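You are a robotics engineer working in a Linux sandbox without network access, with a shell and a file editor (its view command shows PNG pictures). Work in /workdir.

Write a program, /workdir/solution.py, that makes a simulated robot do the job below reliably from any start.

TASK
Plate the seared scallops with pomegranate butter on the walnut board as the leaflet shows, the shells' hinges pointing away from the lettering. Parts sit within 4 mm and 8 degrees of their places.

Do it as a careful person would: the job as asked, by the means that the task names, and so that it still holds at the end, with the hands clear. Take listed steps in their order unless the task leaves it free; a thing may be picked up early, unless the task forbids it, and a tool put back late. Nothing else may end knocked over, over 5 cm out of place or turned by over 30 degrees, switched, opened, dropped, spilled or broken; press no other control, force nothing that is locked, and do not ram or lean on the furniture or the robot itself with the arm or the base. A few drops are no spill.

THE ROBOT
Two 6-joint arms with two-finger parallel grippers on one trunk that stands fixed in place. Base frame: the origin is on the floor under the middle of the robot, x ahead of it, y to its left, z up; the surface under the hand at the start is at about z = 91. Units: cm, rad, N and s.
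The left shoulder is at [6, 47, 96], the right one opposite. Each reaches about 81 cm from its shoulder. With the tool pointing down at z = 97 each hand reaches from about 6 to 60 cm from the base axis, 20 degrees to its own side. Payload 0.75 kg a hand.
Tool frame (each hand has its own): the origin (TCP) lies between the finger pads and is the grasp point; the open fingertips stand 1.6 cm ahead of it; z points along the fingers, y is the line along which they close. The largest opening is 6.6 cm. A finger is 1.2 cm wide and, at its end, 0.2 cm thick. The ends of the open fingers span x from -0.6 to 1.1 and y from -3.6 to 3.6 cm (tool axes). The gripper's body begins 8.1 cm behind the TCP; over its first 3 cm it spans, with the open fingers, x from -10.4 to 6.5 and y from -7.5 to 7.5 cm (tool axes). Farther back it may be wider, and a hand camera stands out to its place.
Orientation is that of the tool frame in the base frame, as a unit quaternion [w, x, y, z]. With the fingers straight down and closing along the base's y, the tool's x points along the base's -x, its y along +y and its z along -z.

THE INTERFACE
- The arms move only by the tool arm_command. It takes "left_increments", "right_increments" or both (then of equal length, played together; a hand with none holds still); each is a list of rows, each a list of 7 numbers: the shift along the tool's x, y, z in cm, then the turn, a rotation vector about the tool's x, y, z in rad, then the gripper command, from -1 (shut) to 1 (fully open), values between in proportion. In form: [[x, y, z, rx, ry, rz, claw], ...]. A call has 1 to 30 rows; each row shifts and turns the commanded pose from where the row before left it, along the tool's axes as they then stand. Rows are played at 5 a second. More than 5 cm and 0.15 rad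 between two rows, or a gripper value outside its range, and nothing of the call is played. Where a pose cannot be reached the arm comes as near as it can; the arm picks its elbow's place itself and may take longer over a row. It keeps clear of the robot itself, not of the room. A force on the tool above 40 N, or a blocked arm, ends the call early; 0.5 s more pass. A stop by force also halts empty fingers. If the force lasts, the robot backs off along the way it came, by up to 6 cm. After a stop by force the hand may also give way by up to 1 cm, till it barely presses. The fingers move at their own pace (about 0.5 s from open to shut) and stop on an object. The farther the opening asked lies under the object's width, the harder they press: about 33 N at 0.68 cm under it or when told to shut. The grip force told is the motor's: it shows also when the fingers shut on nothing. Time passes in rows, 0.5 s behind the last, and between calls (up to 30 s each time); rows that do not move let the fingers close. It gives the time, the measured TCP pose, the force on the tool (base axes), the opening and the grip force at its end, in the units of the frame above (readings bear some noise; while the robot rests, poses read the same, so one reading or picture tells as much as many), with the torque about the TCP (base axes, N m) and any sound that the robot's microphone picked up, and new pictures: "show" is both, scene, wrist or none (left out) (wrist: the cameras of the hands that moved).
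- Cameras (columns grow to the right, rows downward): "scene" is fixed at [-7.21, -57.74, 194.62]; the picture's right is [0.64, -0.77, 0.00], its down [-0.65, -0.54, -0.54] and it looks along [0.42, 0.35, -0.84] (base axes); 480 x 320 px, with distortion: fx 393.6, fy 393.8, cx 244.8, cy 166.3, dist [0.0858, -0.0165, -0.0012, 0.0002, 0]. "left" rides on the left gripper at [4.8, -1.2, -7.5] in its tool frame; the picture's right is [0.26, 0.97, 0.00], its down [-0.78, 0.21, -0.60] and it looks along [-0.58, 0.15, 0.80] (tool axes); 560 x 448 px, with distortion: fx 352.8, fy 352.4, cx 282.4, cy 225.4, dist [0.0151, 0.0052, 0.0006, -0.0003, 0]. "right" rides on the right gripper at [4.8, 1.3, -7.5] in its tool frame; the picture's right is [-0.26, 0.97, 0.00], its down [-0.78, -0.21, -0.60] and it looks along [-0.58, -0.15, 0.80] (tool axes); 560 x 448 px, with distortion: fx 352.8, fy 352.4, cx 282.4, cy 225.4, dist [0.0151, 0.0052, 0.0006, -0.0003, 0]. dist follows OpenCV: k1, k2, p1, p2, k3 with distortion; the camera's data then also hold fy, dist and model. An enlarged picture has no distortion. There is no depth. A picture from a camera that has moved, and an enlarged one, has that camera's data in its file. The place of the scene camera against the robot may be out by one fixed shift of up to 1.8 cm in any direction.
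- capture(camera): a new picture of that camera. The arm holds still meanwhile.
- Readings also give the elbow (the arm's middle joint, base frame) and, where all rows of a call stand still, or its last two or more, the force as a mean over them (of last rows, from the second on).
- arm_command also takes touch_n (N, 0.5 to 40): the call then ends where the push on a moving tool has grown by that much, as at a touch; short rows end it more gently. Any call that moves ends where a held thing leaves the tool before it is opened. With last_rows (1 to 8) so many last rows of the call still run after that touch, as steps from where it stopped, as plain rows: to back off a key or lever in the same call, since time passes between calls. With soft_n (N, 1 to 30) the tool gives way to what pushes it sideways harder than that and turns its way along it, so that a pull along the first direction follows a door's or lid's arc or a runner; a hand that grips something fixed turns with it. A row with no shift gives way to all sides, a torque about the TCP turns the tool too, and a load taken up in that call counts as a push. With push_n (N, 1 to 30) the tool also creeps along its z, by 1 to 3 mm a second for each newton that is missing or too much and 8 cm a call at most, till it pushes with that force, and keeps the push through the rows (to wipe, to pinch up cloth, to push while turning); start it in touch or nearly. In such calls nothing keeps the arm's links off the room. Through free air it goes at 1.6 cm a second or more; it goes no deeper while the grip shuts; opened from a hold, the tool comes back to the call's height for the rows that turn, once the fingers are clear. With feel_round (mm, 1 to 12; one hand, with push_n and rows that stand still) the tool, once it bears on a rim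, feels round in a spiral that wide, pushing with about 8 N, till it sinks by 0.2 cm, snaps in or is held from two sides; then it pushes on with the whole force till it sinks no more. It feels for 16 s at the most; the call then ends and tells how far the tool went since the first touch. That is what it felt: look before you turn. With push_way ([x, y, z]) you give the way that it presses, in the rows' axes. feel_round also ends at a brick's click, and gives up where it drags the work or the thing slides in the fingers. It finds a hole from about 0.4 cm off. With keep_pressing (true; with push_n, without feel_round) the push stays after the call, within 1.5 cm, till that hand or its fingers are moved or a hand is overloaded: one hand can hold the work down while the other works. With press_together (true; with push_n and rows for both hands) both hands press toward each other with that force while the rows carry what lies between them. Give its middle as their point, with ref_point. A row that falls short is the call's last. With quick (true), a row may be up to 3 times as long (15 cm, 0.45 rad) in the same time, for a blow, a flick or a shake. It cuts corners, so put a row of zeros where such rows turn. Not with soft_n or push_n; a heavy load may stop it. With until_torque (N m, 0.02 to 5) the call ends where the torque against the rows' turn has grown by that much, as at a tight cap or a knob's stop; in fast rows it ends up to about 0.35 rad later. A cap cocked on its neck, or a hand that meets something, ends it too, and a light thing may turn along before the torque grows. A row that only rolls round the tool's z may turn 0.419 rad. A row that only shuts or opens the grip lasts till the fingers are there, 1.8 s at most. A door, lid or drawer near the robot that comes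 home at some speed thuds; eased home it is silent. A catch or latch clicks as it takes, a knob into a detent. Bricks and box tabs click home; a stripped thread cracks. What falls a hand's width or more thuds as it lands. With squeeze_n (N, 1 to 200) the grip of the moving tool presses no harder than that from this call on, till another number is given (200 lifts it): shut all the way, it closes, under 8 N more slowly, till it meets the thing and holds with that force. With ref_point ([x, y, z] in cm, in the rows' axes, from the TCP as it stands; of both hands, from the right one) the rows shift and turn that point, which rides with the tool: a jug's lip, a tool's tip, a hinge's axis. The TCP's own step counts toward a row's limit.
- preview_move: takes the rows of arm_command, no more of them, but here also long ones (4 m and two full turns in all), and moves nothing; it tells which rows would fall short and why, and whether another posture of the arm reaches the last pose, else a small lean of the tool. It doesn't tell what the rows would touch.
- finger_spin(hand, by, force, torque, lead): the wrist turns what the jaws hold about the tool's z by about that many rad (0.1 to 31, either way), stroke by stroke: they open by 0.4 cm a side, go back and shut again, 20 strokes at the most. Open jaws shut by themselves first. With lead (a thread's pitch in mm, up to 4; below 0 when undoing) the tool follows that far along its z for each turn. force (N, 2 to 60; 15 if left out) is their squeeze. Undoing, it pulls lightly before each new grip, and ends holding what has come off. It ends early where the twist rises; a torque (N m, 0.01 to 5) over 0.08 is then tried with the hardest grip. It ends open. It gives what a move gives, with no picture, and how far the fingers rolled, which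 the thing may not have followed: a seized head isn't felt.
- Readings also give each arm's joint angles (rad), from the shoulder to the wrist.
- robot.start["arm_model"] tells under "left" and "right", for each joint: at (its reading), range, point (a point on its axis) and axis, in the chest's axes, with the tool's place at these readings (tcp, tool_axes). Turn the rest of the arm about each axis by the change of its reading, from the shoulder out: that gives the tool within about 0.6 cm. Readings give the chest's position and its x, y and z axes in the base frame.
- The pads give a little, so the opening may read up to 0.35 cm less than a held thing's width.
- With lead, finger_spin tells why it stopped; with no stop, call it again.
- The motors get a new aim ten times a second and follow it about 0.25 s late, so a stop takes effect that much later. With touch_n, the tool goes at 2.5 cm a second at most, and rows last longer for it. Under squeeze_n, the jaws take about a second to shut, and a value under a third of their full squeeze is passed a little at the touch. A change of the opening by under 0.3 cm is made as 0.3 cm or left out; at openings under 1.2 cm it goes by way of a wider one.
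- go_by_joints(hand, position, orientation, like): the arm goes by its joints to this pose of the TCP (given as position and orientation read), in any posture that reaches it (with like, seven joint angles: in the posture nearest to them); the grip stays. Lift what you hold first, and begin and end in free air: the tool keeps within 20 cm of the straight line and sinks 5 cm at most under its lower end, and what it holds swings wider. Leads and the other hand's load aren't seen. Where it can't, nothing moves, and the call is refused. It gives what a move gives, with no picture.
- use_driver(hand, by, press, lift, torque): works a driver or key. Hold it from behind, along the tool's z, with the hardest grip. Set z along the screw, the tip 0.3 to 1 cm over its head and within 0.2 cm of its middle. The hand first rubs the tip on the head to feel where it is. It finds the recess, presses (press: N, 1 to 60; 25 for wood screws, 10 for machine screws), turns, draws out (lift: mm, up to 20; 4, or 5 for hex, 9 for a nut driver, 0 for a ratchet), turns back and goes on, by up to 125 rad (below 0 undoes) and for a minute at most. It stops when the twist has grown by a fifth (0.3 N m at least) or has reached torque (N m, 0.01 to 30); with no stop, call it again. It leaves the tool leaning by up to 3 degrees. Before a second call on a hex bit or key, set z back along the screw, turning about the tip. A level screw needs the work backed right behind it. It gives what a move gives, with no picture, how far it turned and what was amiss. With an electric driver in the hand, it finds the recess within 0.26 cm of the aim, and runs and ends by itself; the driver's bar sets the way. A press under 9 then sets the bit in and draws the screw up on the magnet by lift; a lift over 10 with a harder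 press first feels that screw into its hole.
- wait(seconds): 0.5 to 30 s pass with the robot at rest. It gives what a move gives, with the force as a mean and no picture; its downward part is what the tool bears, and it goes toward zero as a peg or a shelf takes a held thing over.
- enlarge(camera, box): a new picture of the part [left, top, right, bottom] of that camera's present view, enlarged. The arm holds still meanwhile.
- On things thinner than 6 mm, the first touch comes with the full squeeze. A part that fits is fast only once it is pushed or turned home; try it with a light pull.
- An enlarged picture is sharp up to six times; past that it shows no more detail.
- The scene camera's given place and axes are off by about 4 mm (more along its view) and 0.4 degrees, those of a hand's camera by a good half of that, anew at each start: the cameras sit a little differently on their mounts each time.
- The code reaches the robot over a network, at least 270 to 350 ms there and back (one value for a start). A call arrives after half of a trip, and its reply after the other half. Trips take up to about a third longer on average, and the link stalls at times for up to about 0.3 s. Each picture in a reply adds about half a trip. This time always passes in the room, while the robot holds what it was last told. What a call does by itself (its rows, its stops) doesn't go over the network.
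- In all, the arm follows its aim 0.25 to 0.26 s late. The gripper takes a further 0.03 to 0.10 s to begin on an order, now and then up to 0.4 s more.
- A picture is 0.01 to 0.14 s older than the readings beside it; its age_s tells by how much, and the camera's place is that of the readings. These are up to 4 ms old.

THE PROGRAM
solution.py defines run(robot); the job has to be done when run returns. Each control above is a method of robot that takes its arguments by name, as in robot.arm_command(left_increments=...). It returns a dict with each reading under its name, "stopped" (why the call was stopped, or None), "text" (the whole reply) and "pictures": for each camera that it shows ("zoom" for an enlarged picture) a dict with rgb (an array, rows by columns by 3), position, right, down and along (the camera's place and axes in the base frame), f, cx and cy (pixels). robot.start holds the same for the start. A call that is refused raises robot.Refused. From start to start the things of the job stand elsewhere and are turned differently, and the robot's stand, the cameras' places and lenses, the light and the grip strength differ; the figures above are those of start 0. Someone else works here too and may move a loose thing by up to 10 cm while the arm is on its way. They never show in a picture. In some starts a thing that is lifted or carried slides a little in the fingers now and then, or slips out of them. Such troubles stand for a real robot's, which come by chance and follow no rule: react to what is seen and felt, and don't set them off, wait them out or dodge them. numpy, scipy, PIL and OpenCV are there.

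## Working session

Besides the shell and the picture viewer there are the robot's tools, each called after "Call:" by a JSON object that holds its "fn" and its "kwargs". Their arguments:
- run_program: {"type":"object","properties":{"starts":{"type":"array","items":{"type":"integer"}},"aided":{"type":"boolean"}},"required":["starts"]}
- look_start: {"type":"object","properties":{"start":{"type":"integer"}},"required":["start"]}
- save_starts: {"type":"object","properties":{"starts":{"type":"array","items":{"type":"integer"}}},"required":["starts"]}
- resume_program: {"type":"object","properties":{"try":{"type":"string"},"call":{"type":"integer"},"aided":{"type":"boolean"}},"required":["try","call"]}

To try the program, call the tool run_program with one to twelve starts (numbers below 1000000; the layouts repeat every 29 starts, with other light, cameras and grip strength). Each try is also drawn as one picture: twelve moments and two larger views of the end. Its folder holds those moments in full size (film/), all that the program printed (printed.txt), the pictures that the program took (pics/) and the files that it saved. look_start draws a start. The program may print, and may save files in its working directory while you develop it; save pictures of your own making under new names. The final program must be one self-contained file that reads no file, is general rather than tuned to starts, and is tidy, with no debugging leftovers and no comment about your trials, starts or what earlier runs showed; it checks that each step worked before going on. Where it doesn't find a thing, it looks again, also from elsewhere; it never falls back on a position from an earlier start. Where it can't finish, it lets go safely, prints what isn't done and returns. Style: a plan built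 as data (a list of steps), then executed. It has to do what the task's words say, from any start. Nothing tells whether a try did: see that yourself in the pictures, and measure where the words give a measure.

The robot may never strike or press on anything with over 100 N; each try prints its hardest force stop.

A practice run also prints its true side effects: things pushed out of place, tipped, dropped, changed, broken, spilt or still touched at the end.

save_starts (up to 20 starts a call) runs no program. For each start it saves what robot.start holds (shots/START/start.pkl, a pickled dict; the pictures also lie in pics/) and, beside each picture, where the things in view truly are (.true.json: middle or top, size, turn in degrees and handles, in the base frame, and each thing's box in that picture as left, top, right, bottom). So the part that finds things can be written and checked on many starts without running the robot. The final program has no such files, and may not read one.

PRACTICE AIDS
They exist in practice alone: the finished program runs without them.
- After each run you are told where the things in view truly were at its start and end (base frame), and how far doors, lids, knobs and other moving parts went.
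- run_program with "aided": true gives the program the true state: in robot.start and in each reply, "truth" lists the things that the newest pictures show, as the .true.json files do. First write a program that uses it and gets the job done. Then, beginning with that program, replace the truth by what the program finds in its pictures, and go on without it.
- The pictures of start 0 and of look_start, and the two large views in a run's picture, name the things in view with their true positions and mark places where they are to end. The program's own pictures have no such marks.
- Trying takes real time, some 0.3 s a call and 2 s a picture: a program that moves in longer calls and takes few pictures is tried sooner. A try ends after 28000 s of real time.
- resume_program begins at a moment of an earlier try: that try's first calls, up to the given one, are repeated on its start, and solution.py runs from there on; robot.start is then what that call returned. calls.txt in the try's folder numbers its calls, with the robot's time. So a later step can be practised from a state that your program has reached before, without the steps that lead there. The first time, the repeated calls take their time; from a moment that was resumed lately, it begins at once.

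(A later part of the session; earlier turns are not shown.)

```bash
cd /workdir; cat src/70_cook.py
```

```text
# ---------------------------------------------------------------- the job

@dataclass(frozen=True)
class Step:
    """Bring a thing of some kind to a site of the board, onto the thing that is there."""
    kind: Kind
    site: str
    onto: Kind


PLAN = ([Step(SHELL, site, BOARD) for site in SHELL_SITES]
        + [Step(SCALLOP, site, SHELL) for site in SHELL_SITES]
        + [Step(PAT, site, SCALLOP) for site in SHELL_SITES]
        + [Step(CUP, "jelly cup", BOARD), Step(LEMON, "lemon half", BOARD)])
NEEDED = Counter(step.kind for step in PLAN)

# Poses as x, y, z, heading, tilt. They differ much in the wrist's angles, which the calibration needs.
SURVEY = {"left": [(30, 2, 110, -75, 22), (37, 7, 109, -45, 14), (28, 14, 112, -15, 0), (40, 22, 109, -15, 0),
                   (27, 30, 112, 5, -8), (40, 36, 110, 40, -10), (26, 44, 112, -10, -10), (39, 48, 110, -70, -12),
                   (27, 58, 112, 10, -10), (40, 62, 110, -20, -14), (34, 56, 110, 80, 5), (42, 50, 110, 0, -20)],
          "right": [(20, -32, 114, 5, -5), (23, -20, 113, -15, -5), (24, -22, 112, 80, 0), (26, -8, 112, 10, 0),
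                    (30, -6, 109, -70, 0), (34, -9, 109, -35, 0), (30, 2, 109, 55, 18), (36, -5, 109, 20, 12),
                    (22, -3, 110, -5, 0), (28, -10, 111, -100, -5)]}
PARK = {"left": (24, 52, 115, 10, 0), "right": (20, -33, 117, 55, 20)}
LIKELY = {LEAFLET: 0.8, BOARD: 0.3, TRAY: 0.3, SLATE: 0.3, SHELL: 0.45, SCALLOP: 0.35, PAT: 0.38, CUP: 0.18, LEMON: 0.33,
          **dict.fromkeys(TOPPLED, 0.3)}
STACK = {BOARD: 0.0, SHELL: BOWL_FLOOR, SCALLOP: BOWL_FLOOR + SCALLOP.height}
NEAR, FAR = 8.0, 15.0
STRAY = np.radians(0.6)
AIMED_AT, ALLOWED = (0.24, np.radians(5.5)), (0.34, np.radians(7.5))
TRIES, FUSSY_TRIES = 14, 6


class Lost(Trouble):
    """A thing is not where it was."""

    def __init__(self, thing):
        super().__init__(f"the {thing.kind.name} is not where it was")
        self.thing = thing


def in_the_way(thing, kind, z):
    """Whether a known thing keeps one of some kind from standing in its place at a height."""
    if thing.kind is LEAFLET or thing.kind.upright is kind:
        return True
    if thing.kind is SHELL:
        return kind not in (SCALLOP, PAT, BOARD)
    return thing.kind in GRIPS and kind is not BOARD and thing.pose[2, 3] + thing.kind.height > z + 0.6


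def joints_at(hand, x, y, z, heading, tilt):
    return joints_for(hand, pose((x, y, z), pointing(heading, tilt)))


class Cook:
    def __init__(self, robot):
        self.arms = {hand: Arm(robot, hand) for hand in HANDS}
        self.eyes = {hand: arm.eye for hand, arm in self.arms.items()}
        self.room = Room()
        self.planner = Planner(self.room, self.eyes)
        self.calibrator = Calibrator(self.eyes)
        self.turns = itertools.cycle((0, 15, -15))
        self.unsure = []       # things that have to be looked for before the work goes on
        self.out = None        # the hand that is not parked
        self.upset = False     # whether that hand was broken off in the midst of something
        self.gripped = None    # the tool's pose in the frame of the thing that it holds, as the fingers closed
        self.held = None       # the same as last seen

    # ------------------------------------------------------------ looking

    def tour(self):
        """Pictures of the whole counter from well above it; each further tour takes them from other angles."""
        self.use("right")
        views, turn = [], next(self.turns)
        for hand in HANDS:
            arm = self.use(hand)
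            arm.opening = OPEN
            for x, y, z, heading, tilt in SURVEY[hand]:
                for q in (joints_at(hand, x, y, z, heading + more, tilt) for more in (turn, 0)):
                    if self.clearance(arm, q) > 1.9:
                        self.move(arm, q)
                        views.append(arm.look())
                        break
        self.move(arm, joints_at("right", *SURVEY["right"][3]))
        self.use(None)
        return views

    def get_ready(self):
        """Calibrate the arms and map the counter, with more pictures if the first ones don't suffice."""
        for tours_left in (2, 1, 0):
            try:
                self.calibrate(self.tour())
                self.survey(self.calibrator.views)
                if all(len(self.room.of(kind)) == count for kind, count in NEEDED.items()):
                    break
            except Trouble:
                if not tours_left:
                    raise

    def calibrate(self, views):
        for hand, eye in self.eyes.items():
            seat_camera(eye, [view for view in views if view.hand == hand])
        for view in views:
            view.settle()
            self.calibrator.add(view)
        self.calibrator.solve()

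    def survey(self, views):
        room, chart = self.room, Map()
        room.things = []
        room.near, far = chart.counter_edges(views)
        allowed = (chart.grid[..., 0] > room.near) & (chart.grid[..., 0] < far)
        for kind in KINDS[1:]:
            known = [thing for thing in room.things if in_the_way(thing, kind, TABLE + kind.foot)]
            found = chart.spot(kind, views, TABLE + kind.foot, allowed & ~chart.inside(known), known, NEEDED.get(kind, 1))
            room.things += [Thing(kind, T) for score, T in found if score > LIKELY[kind]]
            if kind in (LEAFLET, BOARD) and not room.of(kind):
                raise Trouble(f"the {kind.name} was not found")
        rail = Thing(RAIL, flat(far, room.things[0].pose[1, 3], TABLE))
        rail.pose = measure(RAIL, rail.pose, views, [1, 1e-3, 1e-3, 1e-5, 1e-5, 0.02], room.things, (1, 0.5, 0.25, 0.15)).pose
        for thing in room.things:
            if thing.kind.edges:
                spread = LOOSE if thing.kind is PAT else STANDING
                thing.pose = measure_at_rest(thing.kind, thing.pose, views, spread, room.others(thing), WIDE[1:]).pose
        room.things.append(rail)

    def confirm(self, thing, views, spread, method=measure, load=()):
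        """The pose that close views show of a thing which should be near its known one."""
        others = self.room.others(thing) + list(load)
        fit = method(thing.kind, thing.pose, views, spread, others, CLOSE)
        alike = max(np.nan_to_num([likeness(thing.kind, fit.pose, view, others) for view in views], nan=1.0), default=1.0)
        in_sight = fit.count >= (60 if thing.kind is BOARD else 20)
        if (fit.share < 0.3 or fit.share + alike < 0.75) if in_sight else alike < 0.3:
            raise Lost(thing)
        return fit.pose

    def confirm_unmoved(self, thing, view, load=()):
        """One view can mend a pose a little, but can't tell where a thing has been moved to.

        A thing that was missed before and then found in the same place is merely hard to see there.
        """
        with suppress(Lost):
            seen = self.confirm(thing, [view], FIXED if thing.kind is BOARD else KNOWN, load=load)
            if np.linalg.norm(seen[:3, 3] - thing.pose[:3, 3]) < 0.33:
                return seen
        if thing.missed_at is not None and apart(thing.missed_at, thing.pose) < 0.2:
            return thing.pose
        thing.missed_at = thing.pose
        raise Lost(thing)

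    def vantage(self, arm, point, distance, taken=()):
        """Joints from which a hand sees a point well, and otherwise than from those already taken."""
        options = []
        for heading, tilt, more in itertools.product(range(0, 360, 20), (-25, -12, 0, 12, 25, 38), (0, 3, 6)):
            R = pointing(heading, tilt)
            T = pose(point - R @ [0.6 * (NEAR - distance), 0, distance + more], R)
            q = arm.eye.calibration.joints(T)
            if reachable(arm.hand, links(arm.hand, q)[2]) and reachable(arm.hand, T):
                eye = apply(T, arm.eye.seat[:3, 3])
                alike = sum(max(0, 1 - np.linalg.norm(eye - view.camera[:3, 3]) / 9) for view in taken)
                options.append((0.3 * np.linalg.norm(q - arm.q) + ((tilt + 12) / 45) ** 2 + 0.08 * more + 3 * alike, q, T))
        for _, q, T in sorted(options, key=lambda option: option[0]):
            if self.room.travel_gap(arm.hand, T, OPEN) > 1.5:
                return q
        return None

    def look_at(self, point, distance, count):
        """Pictures of a point from several sides."""
        for hand in sorted(HANDS, key=lambda hand: lever(hand, point) - 10 * (hand == self.out)):
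            views = []
            for _ in range(count):
                q = self.vantage(self.arms[hand], point, distance, views)
                if q is None:
                    break
                arm = self.use(hand)
                arm.opening = OPEN
                self.move(arm, q)
                views.append(arm.look())
            if views:
                return views
        return []

    def pick_out(self, thing, views):
        """Where and how the views may show a thing, apart from the others that are known: (kind, pose), likeliest first."""
        room, chart, upright = self.room, Map(), thing.kind.upright
        counter = (chart.grid[..., 0] > room.near) & (chart.grid[..., 0] < room.of(RAIL)[0].pose[0, 3])
        found = []
        for kind in [upright] + [kind for kind in TOPPLED if kind.upright is upright]:
            places = []
            for z in [kind.foot] + [foot for foot in kind.feet if foot >= BOARD.height]:
                known = [other for other in room.others(thing) if in_the_way(other, upright, TABLE + z)]
                places += chart.spot(kind, views, TABLE + z, counter & ~chart.inside(known), known, 1)
            score, T = max(places, key=lambda place: place[0], default=(0, None))
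            found.append((score - LIKELY[kind], kind, T))
        return [(kind, T) for lead, kind, T in sorted(found, key=lambda place: -place[0]) if lead > 0]

    def size_up(self, thing):
        """Measure from close by a thing whose place is roughly known; tells whether it is there."""
        views = self.look_at(apply(thing.pose, [0, 0, thing.kind.height / 2]), FAR if thing.kind is BOARD else NEAR, 3)
        options = [(*measure_anew(kind, T, views, self.room.others(thing)), kind)
                   for kind, T in [(thing.kind, thing.pose), *self.pick_out(thing, views)] if views]
        _, fit, kind = max(options, key=lambda option: option[0], default=(0, None, None))
        if fit:
            thing.kind, thing.pose = kind, fit.pose
        return fit is not None

    def locate(self, thing, views):
        """Whether views from afar show a thing, and a look from close by bears them out."""
        tried = []
        for kind, T in self.pick_out(thing, views):
            if all(apart(T, other) > 3 for other in tried):
                tried.append(T)
                thing.kind, thing.pose = kind, T
                if self.size_up(thing):
                    return True
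        return False

    def search(self, kind):
        """Look over the whole counter for a thing that is missing."""
        views, thing = self.tour(), Thing(kind, pose())
        self.room.things.append(thing)
        if not self.locate(thing, views):
            self.room.things.remove(thing)
            raise Trouble(f"a {kind.name} is nowhere to be seen")

    def find_again(self, thing):
        """Look round its last place for a thing, then over the whole counter; forget it if it does not show."""
        last = flat(*thing.pose[:2, 3], min(thing.pose[2, 3], TABLE + BOARD.height), yaw_of(thing.pose))
        riders = self.room.on_top_of(thing) if thing.kind is BOARD else []
        thing.pose, thing.role = last, None
        near = self.size_up(thing) if thing.kind is BOARD else self.locate(thing, self.look_at(last[:3, 3], FAR, 3))
        if near or self.locate(thing, self.tour()):
            for rider in riders:
                rider.pose = thing.pose @ inv(last) @ rider.pose
        elif thing.kind is BOARD:
            thing.pose = last
            raise Lost(thing)
        else:
            self.room.things.remove(thing)

    # ------------------------------------------------------------ moving

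    def use(self, hand):
        """Park the arm that is out, unless it is the one wanted."""
        if self.out not in (None, hand):
            self.move(self.arms[self.out], joints_at(self.out, *PARK[self.out]))
        self.out = hand
        return self.arms.get(hand)

    def clearance(self, arm, q, load=None):
        return self.room.travel_gap(arm.hand, arm.eye.calibration.tool(q), max(arm.width, arm.opening), load)

    def move(self, arm, goal, load=None):
        home = joints_at(arm.hand, *PARK[arm.hand])
        way, speed = find_way(arm.hand, arm.q, goal, home, lambda q: self.clearance(arm, q, load))
        arm.travel(*way, speed=speed)

    def headroom(self, arm, q, least, load):
        """How high the shoulder should raise the hand: until it is clear, or would only come nearer to something."""
        gaps = {}
        for height in np.arange(least, 13):
            gaps[height] = self.clearance(arm, raised(arm.hand, q, height), load)
            if gaps[height] > 1.4 or gaps[height] < min(max(gaps.values()) - 0.1, 0.5):
                break
        return max(gaps, key=lambda height: gaps[height] - 0.03 * height)

    def come_down(self, arm, target, point, pause, aim, load=None):
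        """Bring a point of the tool over its place in a target pose, which aim(view) mends at the height of a pause.

        Returns the target and the point as they were last aimed.
        """
        for _ in range(3):
            goal = arm.eye.calibration.joints(target)
            height = self.headroom(arm, goal, pause + 2, load)
            self.move(arm, raised(arm.hand, goal, height), load)
            arm.close_in(target, point, height - 1, 0.4, STRAY)
            arm.close_in(target, point, pause, 0.25, STRAY)
            arm.rebase(SHOULDER_ONLY * FRICTION)
            target, point = aim(arm.look())
            twist = rotvec(arm.eye.calibration.tool(arm.landing(apply(target, point)[2], point))[:3, :3].T @ target[:3, :3])
            if arm.miss(target, point) < 0.7 and np.linalg.norm(twist * [1, 1, 0.3]) < np.radians(3):
                return target, point
            arm.lift(height - pause)
        raise Trouble(f"the {arm.hand} hand does not settle on its aim")

    def back_off(self, arm, load=None):
        arm.lift(self.headroom(arm, arm.q, 3.5, load))

    # ------------------------------------------------------------ handling

    def reach_for(self, arm, thing, held, point, pause):
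        """Bring the tool to a pose in the frame of a thing, which is looked at on the way."""

        def aim(view):
            thing.pose = self.confirm_unmoved(thing, view)
            return thing.pose @ held, point

        target, _ = self.come_down(arm, thing.pose @ held, point, pause, aim)
        if arm.miss(target, point) > 0.2:
            arm.close_in(target, point, pause, 0.2)
        arm.close_in(target, point, 0.7, 0.12)
        arm.sink(apply(target, point)[2], point)

    def draw_out(self, shell, hand, T, shift):
        """Shift a shell with the fingertips in its bowl."""
        arm = self.use(hand)
        self.unsure = [shell]
        arm.set_fingers(NARROW, 20)
        self.reach_for(arm, shell, inv(shell.pose) @ T, TIP, 2.5)
        arm.slide(shift)
        shell.pose = shifted(shell.pose, shift * (1 - BOWL_PLAY / np.linalg.norm(shift)))
        self.back_off(arm)
        if self.size_up(shell):
            self.unsure = []

    def feel_for(self, arm, thing, view):
        """Note how far a thing has slid down in the fingers, or swung about them."""
        if not self.holds(arm, thing):
            raise Trouble(f"the {thing.kind.name} has slipped out")
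        T, swing = view.tool @ inv(self.gripped), GRIPS[thing.kind].swing
        spread = [0.02 + swing / 2, 0.02 + swing / 2, 0.4, swing, swing, swing / 5]
        fits = {drop: measure(thing.kind, shifted(T, -UP * drop), [view], spread, (), CLOSE) for drop in (0, 0.6, 1.2)}
        fit = fits[max(fits, key=lambda drop: fits[drop].share - 0.15 * (drop > 0))]
        if fit.share > 0.5:
            self.held = inv(fit.pose) @ view.tool

    def take(self, thing, leg):
        """Close the fingers on a thing, which centres and squares it between them."""
        arm, grip = self.use(leg.hand), GRIPS[thing.kind]
        arm.set_fingers(grip.opening, 20)
        self.reach_for(arm, thing, leg.taken, PAD, thing.kind.height - grip.tips + 0.7)
        arm.set_fingers(0, grip.force)
        off = inv(thing.pose @ leg.held) @ arm.tool
        self.held = self.gripped = leg.held @ pose(off[:3, 3] * [1, 0, 1], rot_y(rotvec(off[:3, :3])[1]))
        if not self.holds(arm, thing):
            raise Trouble(f"the fingers did not close on the {thing.kind.name}")

    @staticmethod
    def holds(arm, thing):
        return arm.opening == 0 and abs(arm.width - GRIPS[thing.kind].width) < 0.7

    def load(self, thing):
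        return apply(inv(self.held), np.concatenate(thing.kind.solids)[::2])

    def put(self, arm, thing, goal, base):
        """Set the held thing down at a goal, if its base is still there."""

        def aim(view):
            self.feel_for(arm, thing, view)
            if base and base.kind.edges:
                self.confirm_unmoved(base, view, [Thing(thing.kind, view.tool @ inv(self.held))])
            return goal @ self.held, inv(self.held)[:3, 3]

        self.back_off(arm, self.load(thing))
        target, foot = self.come_down(arm, goal @ self.held, inv(self.held)[:3, 3], 2.0, aim, self.load(thing))
        arm.close_in(target, foot, 0.85 if base and base.kind is BOARD else 0.5, 0.05)
        arm.sink(goal[2, 3] + 0.08, foot)
        arm.set_fingers(GRIPS[thing.kind].opening, GRIPS[thing.kind].force)

    def carry(self, thing, leg):
        """Take a thing and set it down; if that fails while it is still held, put it back."""
        arm = self.arms[leg.hand]
        self.unsure = [thing]
        self.take(thing, leg)
        thing.role = None
        self.room.things.remove(thing)
        try:
            self.put(arm, thing, leg.goal, leg.base)
        except Trouble:
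            if self.holds(arm, thing):
                self.put(arm, thing, thing.pose, None)
            raise
        finally:
            thing.pose = arm.tool @ inv(self.held)
            self.room.things.append(thing)
        self.back_off(arm)
        if not thing.kind.fall:
            thing.pose = flat(*thing.pose[:2, 3], leg.goal[2, 3], yaw_of(thing.pose))
            self.inspect(thing)
            self.unsure = []

    def let_go(self):
        """Free the hand that is out, whatever it was doing."""
        if self.out:
            arm = self.arms[self.out]
            arm.set_fingers(max(arm.opening, min(arm.width + 1.2, OPEN)), 20)
            if arm.tool[2, 3] < TABLE + 12:
                self.back_off(arm)
        self.upset = False

    # ------------------------------------------------------------ the steps

    def placed(self, kind, site):
        return next((thing for thing in self.room.of(kind) if kind is BOARD or thing.role == site), None)

    def undone(self):
        return [step for step in PLAN if not self.placed(step.kind, step.site)]

    def seat(self, step):
        board = self.room.of(BOARD)[0]
        return shifted(board.pose @ pose(SEATS[step.site]), UP * STACK[step.onto])

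    def goal(self, step):
        """The place of a step's thing: on its base, midway between the middles of that and of its site."""
        seat, base = self.seat(step), self.placed(step.onto, step.site)
        if base and base.kind is not BOARD:
            seat[:2, 3] = (seat[:2, 3] + base.pose[:2, 3]) / 2
        return seat

    def aim_for(self, thing, step):
        """Where to set a thing down: a little past its goal if it has just missed that, as part of a miss recurs."""
        goal = self.goal(step)
        if apart(thing.pose, goal) < 0.5:
            goal[:2, 3] += 0.4 * (goal[:2, 3] - thing.pose[:2, 3])
        return goal

    def in_place(self, thing, step, limits):
        """Whether a thing lies within the limits of both its site and its base."""
        off, base = inv(self.seat(step)) @ thing.pose, self.placed(step.onto, step.site)
        shift = max(np.linalg.norm(off[:2, 3]), apart(thing.pose, base.pose) if base and base.kind is not BOARD else 0)
        turn = max(tilt_of(off), 0 if thing.kind.round else abs(yaw_of(off)))
        return shift < limits[0] and abs(off[2, 3]) < 0.3 and turn < limits[1]

    def choose(self, step):
        """The loose thing that lies at this step's site, or else suits it best with an eye on the steps to come."""
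        loose = [thing for thing in self.room.of(step.kind) if thing.role is None]
        nearest = min(loose, key=lambda thing: apart(thing.pose, self.goal(step)))
        if len(loose) == 1 or apart(nearest.pose, self.goal(step)) < SHELL.radius + step.kind.radius:
            return nearest
        steps = [s for s in self.undone() if s.kind is step.kind and self.placed(s.onto, s.site)][:len(loose)]
        takes = [self.planner.takes(thing) for thing in loose]
        stops = [self.planner.last_stop(nearest, self.goal(s), self.placed(s.onto, s.site)) for s in steps]
        costs = [[min(easiest(ways, stop.stances)[0], 9) for ways in takes] for stop in stops]
        order = min(itertools.permutations(range(len(loose)), len(steps)), key=lambda o: sum(c[i] for c, i in zip(costs, o)))
        return loose[order[0]]

    def inspect(self, top):
        """Measure a thing, what it lies on and the board, and note what has left its place."""
        room, board = self.room, self.room.of(BOARD)[0]
        views = self.look_at(apply(top.pose, [0, 0, top.kind.height / 2]), NEAR, 2)
        if board.bears(top.pose):
            board.pose = levelled(self.confirm(board, views, FIXED))
        top.pose = self.confirm(top, views, LOOSE * 0.5, measure_at_rest)
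        for step in PLAN:
            thing = self.placed(step.kind, step.site)
            if thing and apart(thing.pose, top.pose) < 2:
                if thing is not top:
                    thing.pose = self.confirm(thing, views, LOOSE * 0.3, measure_at_rest)
                if not self.in_place(thing, step, ALLOWED):
                    thing.role = None

    def advance(self, step, limits):
        """Make one move toward a step's end."""
        if all(thing.role for thing in self.room.things if thing.kind.upright is step.kind):
            self.search(step.kind)
        thing = next((thing for thing in self.room.things if thing.kind.fall), None) or self.choose(step)
        if thing.kind is step.kind and self.in_place(thing, step, limits):
            thing.role = step.site
        elif obstacle := self.planner.obstacle(thing):
            self.carry(obstacle, self.planner.aside(obstacle, thing))
        elif thing.kind.fall:
            self.carry(thing, self.planner.upending(thing))
        elif drag := thing.kind is SHELL and self.planner.drag(thing):
            self.draw_out(thing, *drag)
        else:
            self.carry(thing, self.planner.route(thing, self.aim_for(thing, step), self.placed(step.onto, step.site)))

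    def persist(self, action, *arguments):
        """Do something once the hand is free and all is where it is thought to be; after a mishap, note what is not."""
        try:
            if self.upset:
                self.let_go()
            while self.unsure:
                self.find_again(self.unsure[-1])
                self.unsure.pop()
            action(*arguments)
        except Trouble as trouble:
            print(f"Trying again: {trouble}.")
            self.upset = True
            if isinstance(trouble, Lost) and trouble.thing not in self.unsure:
                self.unsure.append(trouble.thing)

    def work(self):
        """Go on with the first step that is not done, until none is left."""
        tries = Counter()
        while self.undone():
            step = self.undone()[0]
            tries[step] += 1
            if tries[step] > TRIES:
                raise Trouble(f"the {step.kind.name} does not get to its place")
            self.persist(self.advance, step, AIMED_AT if tries[step] < FUSSY_TRIES else ALLOWED)

    def review(self):
        """Look at the top of each site once more."""
        for step in {step.site: step for step in PLAN}.values():
            thing = self.placed(step.kind, step.site)
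            if thing:
                self.persist(self.inspect, thing)
        self.persist(self.use, None)


def run(robot):
    cook = Cook(robot)
    try:
        cook.get_ready()
        for _ in range(3):
            cook.work()
            cook.review()
            if not (cook.undone() or cook.upset):
                break
    except (Trouble, robot.Refused) as trouble:
        print(f"Stopping: {trouble}.")
        with suppress(Trouble, robot.Refused):
            cook.let_go()
            cook.use(None)
    for step in cook.undone():
        print(f"Not done: the {step.kind.name} at the place of {step.site}.")
```

```bash
cd /workdir; cat src/40_finding.py src/35_things.py
```

```text
# ---------------------------------------------------------------- finding and measuring

STANDING = np.array([1.0, 1.0, 0.002, 0.001, 0.001, 0.3])
LOOSE = np.array([1.0, 1.0, 0.5, 0.3, 0.3, 0.3])
KNOWN = np.array([0.1, 0.1, 0.1, 0.01, 0.01, 0.1])
FIXED = np.array([0.05, 0.05, 0.001, 0.001, 0.001, 0.002])
CLOSE, WIDE = (0.45, 0.25, 0.15, 0.1), (0.9, 0.6, 0.3, 0.15, 0.1)
CAMERA_SLACK, SIZE_SLACK = 0.06, 0.03


@dataclass
class Fit:
    pose: np.ndarray
    share: float = 0.0     # how much of the outline in sight was found where the pose has it
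    count: int = 0         # how many points of it were in sight


def outline_points(view, edge, T):
    """Points of an edge that make its outline in a view, and the outline's normals there."""
    seen = apply(inv(view.camera) @ T, edge.points)
    if seen[:, 2].max() < 2:
        return np.zeros((0, 3)), np.zeros((0, 2))
    if np.ptp(edge.points[:, 2]) > 0:
        corners = edge.points[cv2.convexHull(view.pixels(seen).astype(np.float32), returnPoints=False).ravel()]
    else:
        corners = edge.points
    corners = np.r_[corners, corners[:1]]
    run = np.r_[0, np.cumsum(np.linalg.norm(np.diff(corners, axis=0), axis=1))]
    at = np.arange(0.1, run[-1], 0.22 if run[-1] < 40 else 0.5)
    before, points, after = (np.stack([np.interp((at + d) % run[-1], run, c) for c in corners.T], 1) for d in (-0.05, 0, 0.05))
    uv = [view.project(apply(T, p)) for p in (before, points, after, points + 0.05 * (points - corners.mean(0)))]
    normals = (uv[2] - uv[0])[:, ::-1] * [1, -1]
    normals *= (np.sign((normals * (uv[3] - uv[1])).sum(1)) / (np.linalg.norm(normals, axis=1) + 1e-9))[:, None]
    keep = (points[:, 2] > edge.lowest) & (apply(inv(view.camera) @ T, points)[:, 2] > 2)
    return points[keep], normals[keep]


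def trace(view, signal, clear, edge, siblings, T, reach):
    """Seek an edge across its outline within a reach; gives its points, where they were found, normals, weights."""
    points, normals = outline_points(view, edge, T)
    world = apply(T, points)
    uv = view.project(world)
    distance = np.linalg.norm(world - view.camera[:3, 3], axis=1)
    keep = view.shows(uv, clear) & view.shows(uv + 3 * normals, clear) & view.shows(uv - 3 * normals, clear)
    keep &= view.camera[2, 3] - world[:, 2] > np.where(distance < 16, 0.1, 0.35) * distance
    if siblings:
        keep &= ~view.shows(uv + 3 * normals, view.covered([apply(T, other.points) for other in siblings]))
    if not keep.any():
        return None
    points, normals, world, uv, distance = points[keep], normals[keep], world[keep], uv[keep], distance[keep]
    span = max(2.0, reach * view.K[0, 0] / np.median(distance))
    steps = np.arange(-span - 3, span + 3.1, 0.5)
    lines = uv[:, None] + steps[:, None] * normals[:, None]
    fall = -gaussian_filter1d(np.atleast_3d(sample(signal, lines)), 2.0 + span / 10, axis=1, order=1) * (5 + span / 4)
    fall = (fall * edge.way if edge.way else np.abs(fall)).max(2) * view.shows(lines, clear)
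    best = np.argmax(fall[:, 1:-1] * np.exp(-0.5 * (steps[1:-1] / span) ** 2), 1) + 1
    left, peak, right = (fall[np.arange(len(best)), best + k] for k in (-1, 0, 1))
    offset = steps[best] + 0.5 * np.clip(0.5 * (left - right) / np.minimum(left - 2 * peak + right, -1e-6), -1, 1)
    skirt = np.maximum(((view.project(world - edge.skirt * T[:3, 2]) - uv) * normals).sum(1), 0)
    noise = 0.6 + skirt + 0.015 * view.K[0, 0] / distance
    return points, uv + (offset - skirt / 2)[:, None] * normals, normals, np.clip(peak / 0.12 - 0.3, 0, 1) / noise


def measure(kind, guess, views, spread=STANDING, others=(), reaches=(0.6, 0.3, 0.15, 0.1)):
    """Fit a kind's outline to pictures, starting from a guess of its pose that may be off by the spread."""
    middle = apply(guess, [0, 0, kind.height / 2])
    sights = []
    for view in views:
        if not view.shows(view.project(apply(guess, np.concatenate(kind.face + [e.points for e in kind.edges])))).any():
            continue
        clear = view.free & ~view.covered([s for thing in others if hides(thing, view, middle, kind) for s in thing.solids()], 3)
        sights.append((view, kind.signal(view), clear))
    starts = [np.zeros(6)]
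    if kind is PAT and spread[3] > 0.2:
        starts += [np.r_[0, 0, 0.15, 0.45 * axis] for axis in ring(1, 0, 6)]
    return max((fit_outline(kind, guess, sights, start, spread, reaches) for start in starts), key=lambda fit: fit.share)


def fit_outline(kind, guess, sights, start, spread, reaches):
    """Besides the pose, each picture gets a shift of its own: its camera's place is unsure, and so is the thing's size."""
    middle = apply(guess, [0, 0, kind.height / 2])
    rays = [middle - view.camera[:3, 3] for view, _, _ in sights]
    slacks = [CAMERA_SLACK * np.eye(3) + SIZE_SLACK / kind.radius * np.outer(ray, ray) / np.linalg.norm(ray) for ray in rays]
    values = np.r_[start, np.zeros(3 * len(sights))]
    spread = np.r_[spread[:5], 1e-4 if kind.round else spread[5], np.ones(3 * len(sights))]

    def posed(values):
        T = pose(middle + values[:3], rot(values[3:5] @ np.eye(3)[:2]) @ rot_z(values[5])) @ pose(-middle) @ guess
        return T, [shifted(T, slack @ shift) for slack, shift in zip(slacks, values[6:].reshape(-1, 3))]

    fit = Fit(guess)
    for reach in reaches:
        traces = []
        for i, ((view, signal, clear), T) in enumerate(zip(sights, posed(values)[1])):
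            found = [trace(view, signal, clear, edge, [e for e in kind.edges if e is not edge and kind is SHELL], T, reach)
                     for edge in kind.edges]
            if any(found):
                traces.append((i, view, *map(np.concatenate, zip(*filter(None, found)))))
        if not traces:
            return Fit(guess)
        weights = np.concatenate([t[-1] for t in traces])

        def gaps(values):
            poses = posed(values)[1]
            return np.concatenate([((view.project(apply(poses[i], points)) - found) * normals).sum(1)
                                   for i, view, points, found, normals, _ in traces])

        width = max(1.0, 12 * reach)
        values = gauss_newton(lambda v: 0.5 * gaps(v) * weights, values, spread, [width / 2, width / 3, width / 4])
        close = (weights > 0.05) & (np.abs(gaps(values)) * weights.clip(0.4) < 1.3)
        fit = Fit(posed(values)[0], close.mean(), len(close))
        fit.traces, fit.close = traces, close
    return fit


def measure_at_rest(kind, guess, views, spread, others, reaches):
    """Like measure, but a thing that seems about level is taken to be so, and to stand on a floor that is near."""
    fit = measure(kind, guess, views, spread, others, reaches)
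    if tilt_of(fit.pose) > np.radians(kind.steady):
        return fit
    x, y, z = apply(fit.pose, UP * kind.height * 0.8) - UP * kind.height * 0.8
    floor = min((TABLE + foot for foot in kind.feet), key=lambda floor: abs(floor - z))
    level_pose = flat(x, y, floor if abs(floor - z) < 0.3 else z, yaw_of(fit.pose))
    return measure(kind, level_pose, views, STANDING, others, (0.2, 0.12, 0.1))


def likeness(kind, T, view, others=()):
    """How much of the face of a kind at a pose has its colour, as far as it is in sight."""
    middle = apply(T, [0, 0, kind.height / 2])
    face = view.covered([apply(T, polygon) for polygon in kind.face]) & view.free
    face &= ~view.covered([solid for thing in others if hides(thing, view, middle, kind) for solid in thing.solids()], 3)
    return kind.colour(view)[face].mean() if face.sum() > 200 else np.nan


def top_showing(kind, T, views):
    """How much more the colour of its top shows at that end of a toppled thing than at the other."""
    body, colour = kind.upright.solids[0], kind.upright.colour
    ends = [apply(T @ kind.fall.frame, body * [1, 1, 0.3] + UP * share * kind.upright.height) for share in (0.7, 0)]
    leads = []
    for view in views:
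        top, bottom = (view.covered([end]) & view.free for end in ends)
        if min((top & ~bottom).sum(), (bottom & ~top).sum()) > 200:
            leads.append(colour(view)[top & ~bottom].mean() - colour(view)[bottom & ~top].mean())
    return np.mean(leads or [0])


def measure_anew(kind, guess, views, others):
    """The merit and the fit of a kind whose pose is but roughly known."""
    options = []
    for yaw in np.radians(kind.turns if kind.fall else [0]):
        spread = STANDING if kind is BOARD else LOOSE * [1, 1, 1, 0.2, 0.2, 1] if kind.fall else LOOSE
        fit = measure_at_rest(kind, guess @ flat(0, 0, 0, yaw), views, spread, others, WIDE)
        alike = np.nan_to_num([likeness(kind, fit.pose, view, others) for view in views]).max()
        if fit.share > 0.5 and fit.count > 60 and fit.share + alike > 0.95 and fit.pose[2, 3] > TABLE - 0.4:
            lead = min(top_showing(kind, fit.pose, views) - 0.15, 0 if kind.round else 1) if kind.fall else 0
            options.append((fit.share + 0.3 * alike + 0.6 * lead - 0.25 * tilt_of(fit.pose), fit))
    return max(options, key=lambda option: option[0], default=(0, None))


def hides(thing, view, point, kind):
    """Whether a thing may stand between a camera and a thing of some kind at a point."""
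    top = thing.pose[2, 3] + thing.kind.height
    if thing.kind is RAIL or (top < point[2] + kind.height / 4 and kind is not RAIL):
        return False
    if thing.kind is SHELL and np.linalg.norm(thing.pose[:2, 3] - point[:2]) < 2:
        return False
    if kind in (BOARD, RAIL) or top > point[2] + kind.height / 2 + 0.5:
        return True
    return np.linalg.norm(thing.pose[:2, 3] - view.camera[:2, 3]) < np.linalg.norm(point[:2] - view.camera[:2, 3])


class Map:
    """A level grid over the counter."""

    def __init__(self, x=(15, 70), y=(-50, 80), step=0.2):
        self.step, self.grid = step, level_grid(x, y, TABLE, step)
        self.shape = self.grid.shape[:2]

    def survey(self, views, colour, z, blockers=()):
        """The mean of a colour over the views at a height, and how well each cell is seen."""
        total, seen = np.zeros(self.shape, np.float32), np.zeros(self.shape, np.float32)
        corner = np.r_[self.grid[0, 0, :2], z]
        for view in views:
            drop = view.camera[2, 3] - z
            steep = drop ** 2 / (((self.grid[..., :2] - view.camera[:2, 3]) ** 2).sum(-1) + drop ** 2)
            clear = view.free & ~view.covered([solid for thing in blockers for solid in thing.solids()], 2)
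            weight = view.from_above(clear.astype(np.float32), corner, self.step, self.shape) * np.clip(steep - 0.2, 0, 0.4)
            total += weight * view.from_above(cv2.blur(colour(view), (3, 3)), corner, self.step, self.shape)
            seen += weight
        return total / (seen + 1e-3), np.minimum(seen / 0.1, 1)

    def stencil(self, polygons, yaw):
        half = int(np.ceil((np.linalg.norm(np.concatenate(polygons)[:, :2], axis=1).max() + 2) / self.step))
        mask = np.zeros((2 * half + 1,) * 2, np.uint8)
        cells = [(polygon @ rot_z(yaw).T)[:, 1::-1] / self.step + half for polygon in polygons]
        return cv2.fillPoly(mask, [np.round(c * 16).astype(np.int32) for c in cells], 1, shift=4)

    def spot(self, kind, views, z, allowed, blockers=(), count=8):
        """The likeliest poses, as (score, pose), of a kind that stands at a height."""
        look, seen = self.survey(views, kind.colour, z + kind.face[0][0, 2], blockers)
        best, yaws = np.full(self.shape, -1.0), np.zeros(self.shape)

        disc = cv2.getStructuringElement(cv2.MORPH_ELLIPSE, (2 * round(1.0 / self.step) + 1,) * 2)

        before_rail = seen * (self.grid[..., 0] < self.grid[allowed][:, 0].max() - 2)

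        def mean(mask, unseen, seen=seen):
            mask = mask.astype(np.float32) / mask.sum()
            weighed, weight = (cv2.filter2D(m, -1, mask, borderType=cv2.BORDER_CONSTANT) for m in (look * seen, seen))
            return (weighed + 0.08 * unseen) / (weight + 0.08)

        for yaw in np.radians(kind.turns):
            inside = self.stencil(kind.face, yaw)
            score = (mean(inside, 0.0) + mean(inside - cv2.erode(inside, disc), 0.0)) / 2
            score -= mean(cv2.dilate(inside, disc) - inside, 0.3, before_rail if kind is BOARD else seen)
            for weight, polygon in kind.marks:
                score += weight * mean(self.stencil([polygon], yaw), 0.3)
            yaws[score > best] = yaw
            best = np.maximum(best, score)
        best[~allowed] = -1
        found = []
        for _ in range(count):
            cell = np.unravel_index(best.argmax(), self.shape)
            if best[cell] < 0.1:
                break
            found.append((best[cell], flat(*self.grid[cell][:2], z, yaws[cell])))
            best[np.linalg.norm(self.grid - self.grid[cell], axis=-1) < min(kind.radius * 1.3, 5)] = -1
        return found

    def inside(self, things):
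        mask = np.zeros(self.shape, np.uint8)
        for solid in (solid for thing in things for solid in thing.solids()):
            cells = np.round((solid[:, 1::-1] - self.grid[0, 0, 1::-1]) / self.step).astype(np.int32)
            cv2.fillConvexPoly(mask, cv2.convexHull(cells), 1)
        return mask > 0

    def counter_edges(self, views):
        """Where the counter begins, and where the rail stands on it."""
        look, seen = self.survey(views, granite, TABLE)
        rows = (look * seen).sum(1) / (seen.sum(1) + 20)
        fall = -gaussian_filter1d(rows, 2.0, order=1)
        depth = round(COUNTER_DEPTH / self.step)
        near = np.argmax(fall[depth:] - fall[:-depth])
        far = near + depth - 5 + np.argmax(fall[near + depth - 5:near + depth + 6])
        return self.grid[near, 0, 0], self.grid[far, 0, 0]


# ---------------------------------------------------------------- what the things look like

def above(x, level, softness):
    return np.clip((x - level) / softness + 0.5, 0, 1)


def filled(image, size):
    """An image without the dents that highlights make in it."""
    return cv2.morphologyEx(image, cv2.MORPH_CLOSE, cv2.getStructuringElement(cv2.MORPH_ELLIPSE, (size, size)))


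def white(view):
    red, blue, light = view.tints()
    return above(-red, 0.08, 0.08) * above(blue, 0.08, 0.1) * above(light, 0.15, 0.3)


def pink(view):
    red, blue, light = view.tints()
    return above(red + 0.65 * blue, 0.11, 0.1) * above(blue, 0.285, 0.07)


def butter(view):
    return pink(view) * above(view.tints()[2], -0.35, 0.3)


def jelly(view):
    red, blue, light = view.tints()
    return above(red + 0.65 * blue, 0.25, 0.1) * above(blue, 0.12, 0.1) * above(-light, 0.1, 0.3)


def seared(view):
    red, blue, light = view.tints()
    return above(red + 0.35 * blue, 0.24, 0.12) * above(-blue, -0.24, 0.08)


def golden(view):
    return filled(above(-view.tints()[1], 0.16, 0.12), 15)


def yellow(view):
    red, blue, light = view.tints()
    return above(-red - 0.65 * blue, 0.12, 0.1)


def lemony(view):
    """Yellow, or washed out by glare."""
    return np.maximum(yellow(view), 0.6 * white(view))


def wood(view):
    red, blue, light = view.tints()
    return above(red + 0.65 * blue, 0.06, 0.06) * above(-red - 0.65 * blue, -0.22, 0.06) * above(-blue, -0.26, 0.06)


def grey(view):
    red, blue, light = view.tints()
    return above(-red, 0.1, 0.08) * above(blue, 0.16, 0.1)


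def slaty(view):
    return grey(view) * above(-view.tints()[2], -0.15, 0.2)


def steely(view):
    return np.maximum(grey(view), seared(view))


def paper(view):
    red, blue, light = view.tints()
    return above(-red, 0.06, 0.06) * above(light, -0.7, 0.2)


def granite(view):
    """Tan and speckled."""
    red, blue, light = view.tints()
    speckle = cv2.blur(np.abs(cv2.GaussianBlur(light, (0, 0), 0.8) - cv2.GaussianBlur(light, (0, 0), 2.5)), (7, 7))
    return above(speckle, 0.012, 0.012) * above(-np.abs(red + 0.65 * blue), -0.08, 0.06) * above(light, -0.8, 0.3)


def blue_level(view):
    return np.sqrt(view.rgb[..., 2] / np.float32(255)) * 2.5


def green_level(view):
    return np.sqrt(view.rgb[..., 1] / np.float32(255)) * 2.5


def pink_levels(view):
    """Three ways in which butter stands out: pale, unlike green, and bluer than brown."""
    red, green, blue = np.moveaxis(cv2.GaussianBlur(view.rgb.astype(np.float32), (0, 0), 0.7), -1, 0)
    total = red + green + blue + 40
    return np.dstack([np.sqrt(np.maximum(red + 0.7 * blue - 0.7 * green, 1) / 255) * 2.5,
                      2.5 * (red + blue - 2 * green) / total, 4 * (blue - green) / total])


def crust_level(view):
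    """Dark and red."""
    red, green, _ = np.moveaxis(cv2.GaussianBlur(view.rgb.astype(np.float32), (0, 0), 0.8), -1, 0)
    return filled(1.5 * (red - green) / (red + 12) - 0.6 * blue_level(view), 9)


def gold_level(view):
    return filled(-1.5 * view.tints()[1], 15)


def peel_levels(view):
    return np.dstack([gold_level(view), green_level(view)])


def level(corners, z):
    corners = np.asarray(corners, float)
    return np.c_[corners, np.full(len(corners), float(z))]


def rectangle(length, width, z=0.0):
    return level([(a * length / 2, b * width / 2) for a, b in ((1, 1), (-1, 1), (-1, -1), (1, -1))], z)


def turned(*profile):
    """Points on a round body, from (radius, height) pairs."""
    return np.concatenate([ring(radius, z) for radius, z in profile])


def box(x, y, z):
    return np.array(list(itertools.product(x, y, z)), float)


def block(length, width, height):
    return box((-length / 2, length / 2), (-width / 2, width / 2), (0, height))


@dataclass
class Edge:
    """The outline of convex points: its kind's signal falls (way 1), rises (-1) or changes (0) across it going outward."""
    points: np.ndarray
    way: int = 1
    skirt: float = 0.0     # a side this deep hangs from the outline and blurs it where it faces the camera
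    lowest: float = -1.0   # the outline is lost in shadow below this height


@dataclass(eq=False)
class Kind:
    """A sort of thing. Its origin is the middle of its underside."""
    name: str
    solids: list           # convex sets of points
    face: list             # polygons of the face that shows from above
    colour: callable       # how much each pixel looks like that face
    signal: callable = None
    edges: list = ()
    turns: tuple = (0,)    # yaws in degrees that are tried in a search
    marks: list = ()       # further (weight, polygon) in which its colour counts for or against it
    feet: tuple = (0.0,)   # how far over the counter it may stand
    steady: float = 4.0    # a measured tilt of fewer degrees is noise
    fall: "Fall" = None    # how it has toppled, if it has

    def __post_init__(self):
        points = np.concatenate(self.solids)
        self.height, self.radius = points[:, 2].max(), np.linalg.norm(points[:, :2], axis=1).max()
        self.round = len(self.turns) == 1
        self.foot = np.mean([foot for foot in self.feet if foot < 1])
        self.upright = self.fall.kind if self.fall else self


@dataclass
class Fall:
    kind: Kind             # what has toppled
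    frame: np.ndarray      # the pose of that kind in the frame of the toppled one
    waist: float           # height of the spot where it is best held
    limit: float           # let go leaning by fewer degrees, it drops toward upright


def toppled(kind, lean, limit, waist, colour, signal, rim=False):
    """A round kind that lies leaning about x by so many degrees. Its origin is under its waist."""
    R = rot_x(np.radians(lean))
    frame = pose((0, -waist * R[1, 2], -(kind.solids[0] @ R[2]).min()), R)
    body = apply(frame, kind.solids[0])
    middle, plan = body.mean(0), body[ConvexHull(body[:, :2]).vertices, :2]
    edges = [Edge(body, lowest=0.4)] + [Edge(apply(frame, kind.edges[0].points), way=0)] * rim
    return Kind(f"toppled {kind.name}", [body], [level(0.9 * plan + 0.1 * middle[:2], 0.6 * body[:, 2].max())],
                colour, signal, edges, turns=tuple(range(0, 360, 360 if lean == 180 else 30)), feet=kind.feet, steady=15,
                fall=Fall(kind, frame, apply(frame, UP * waist)[2], limit))


SHELL_RIM = np.array([(3.65 * np.cos(a), 3.65 * np.sin(a)) for a in np.radians(np.arange(-90, 16, 7.5))]
                     + [(3.18, 1.48), (2.54, 2.07), (1.5, 2.95)])
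SHELL_RIM = np.concatenate([SHELL_RIM, SHELL_RIM[:0:-1] * [-1, 1]])
HINGE = np.array([(1.49, 2.95), (1.86, 4.22), (-1.86, 4.22), (-1.49, 2.95)])
RECESSES = {"shell 1": (-14.31, 0.58, 1.73), "shell 2": (-5.59, 0.58, 1.73), "shell 3": (3.13, 0.58, 1.73),
            "jelly cup": (10.63, 2.21, 2.14), "lemon half": (15.62, -2.19, 1.73)}
SEATS = {site: (u, v, 1.4) for site, (u, v, _) in RECESSES.items()}
SHELL_SITES = ("shell 1", "shell 2", "shell 3")
LETTERING = rectangle(23.5, 0.6, 2.0) + [-5.6, -4.5, 0]
ALONG = tuple(side + turn for side in (-90, 90) for turn in np.arange(-15, 15.1, 1.5))

SHELL = Kind("shell", [np.r_[level(SHELL_RIM, 2.4), level(SHELL_RIM, 2.05), ring(1.6, 0)],
                       np.r_[level(HINGE, 2.4), level(HINGE, 2.05)]],
             [level(SHELL_RIM, 2.35), level(HINGE, 2.35)], white, blue_level,
             [Edge(level(SHELL_RIM, 2.33), skirt=0.4), Edge(level(HINGE, 2.4), skirt=0.35)],
             turns=tuple(range(0, 360, 10)), feet=(0, 1.4, 2))
SCALLOP_BODY = turned((1.65, 0), (1.85, 0.25), (1.9, 1.3), (1.9, 2.0), (1.86, 2.35), (1.7, 2.55), (1.2, 2.6))
SCALLOP = Kind("scallop", [SCALLOP_BODY], [ring(1.75, 2.4)], seared, crust_level,
               [Edge(SCALLOP_BODY, lowest=0.9)], feet=(0, 0.4, 2.5), steady=15)
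PAT_BODY = turned((1.16, 0), (1.16, 1.2))
PAT = Kind("butter pat", [PAT_BODY], [ring(1.15, 1.1)], butter, pink_levels,
           [Edge(ring(1.14, 1.17), skirt=0.05), Edge(PAT_BODY)], feet=(0, 0.7, 2, 3.3, 5.1), steady=12)
CUP = Kind("jelly cup", [turned((1.92, 0), (2.2, 3.7))], [ring(1.6, 3.1)], jelly, green_level,
           [Edge(ring(2.2, 3.7), skirt=0.05), Edge(ring(1.93, 3.7), way=-1)], feet=(0, 1.4, 2))
LEMON = Kind("lemon half", [turned((0.9, 0), (1.6, 0.7), (2.15, 1.7), (2.35, 2.7), (2.33, 3.0))],
             [ring(2.3, 2.95)], lemony, green_level, [Edge(ring(2.33, 3.0), skirt=0.05)], feet=(0, 1.4, 2))
BOARD = Kind("board", [block(38, 11.5, 2)], [rectangle(38, 11.5, 2)], wood, green_level,
             [Edge(rectangle(37.94, 11.44, 2), way=0, skirt=0.1)]
             + [Edge(ring(r, 1.89) + [u, v, 0], way=-1) for u, v, r in RECESSES.values()],
             turns=ALONG, marks=[(-1.0, LETTERING), (1.0, LETTERING + [0, 1.2, 0])])
TRAY = Kind("tray", [block(23, 8, 0.9)], [rectangle(23, 8, 0.8)], steely, turns=ALONG[:len(ALONG) // 2])
SLATE = Kind("slate", [block(17, 6, 0.7)], [rectangle(17, 6, 0.7)], slaty, turns=ALONG[:len(ALONG) // 2])
# The leaflet's origin is its near left corner; its panel leans back from the near edge, and no hand is to get behind it.
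LEAFLET = Kind("leaflet", [np.r_[box((0, 0.7), (0, -42), (0, 30.6)) @ rot_y(np.radians(30)).T, box((0, 19.3), (0, -42), (0,))]],
               [level([(0, 0), (19.3, 0), (19.3, -20), (0, -20)], 0.1)], paper, turns=tuple(range(-12, 13, 2)),
               marks=[(1.0, level([(3, -3), (17, -3), (17, -15), (3, -15)], 0))]
               + [(0.6 * d, level([(0, 0), (0, -10), (d, -10), (d, -d), (17, -d), (17, 0)], 0)) for d in (1, -1)])
# The rail's origin lies on its foot, abreast of the leaflet's left edge. Its further solids leave room to
# what stands behind it: the jug, the bread box and the back row.
RAIL = Kind("rail", [box((x, 100), (-150, y), (0, height))
                     for x, y, height in ((0, 150, 8), (2.5, 12, 15), (5.8, 55, 19.5), (15, 150, 30))],
            [np.linspace((0, -10, 0), (0, 110, 0), 30)], None, green_level,
            [Edge(level([(0, -10), (100, -10), (100, 130), (0, 130)], 0), way=-1)], turns=ALONG)
KINDS = (RAIL, LEAFLET, BOARD, TRAY, SLATE, SHELL, SCALLOP, PAT, CUP, LEMON)
TOPPLED = (toppled(SCALLOP, 90, 27, 1.4, golden, gold_level), toppled(SCALLOP, 180, 115, 1.3, golden, gold_level),
           toppled(PAT, 90, 35, 0.6, butter, pink_levels), toppled(CUP, 86, 30, 2.1, white, blue_level),
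           toppled(LEMON, 53, 8, 2.4, yellow, peel_levels, rim=True), toppled(LEMON, 180, 108, 2.0, yellow, peel_levels))


@dataclass(eq=False)
class Thing:
    kind: Kind
    pose: np.ndarray
    role: str = None               # the place in the plan that it fills
    missed_at: np.ndarray = None   # where it was last looked for in vain

    def solids(self):
        return [apply(self.pose, solid) for solid in self.kind.solids]

    def bears(self, T, margin=0.0):
        """Whether what stands at a pose lies on this thing, a margin inside its outline."""
        off = apply(inv(self.pose), T[:3, 3])[:2]
        return T[2, 3] > self.pose[2, 3] + 0.8 and np.all(np.abs(off) < self.kind.solids[0][:, :2].max(0) - margin)
```

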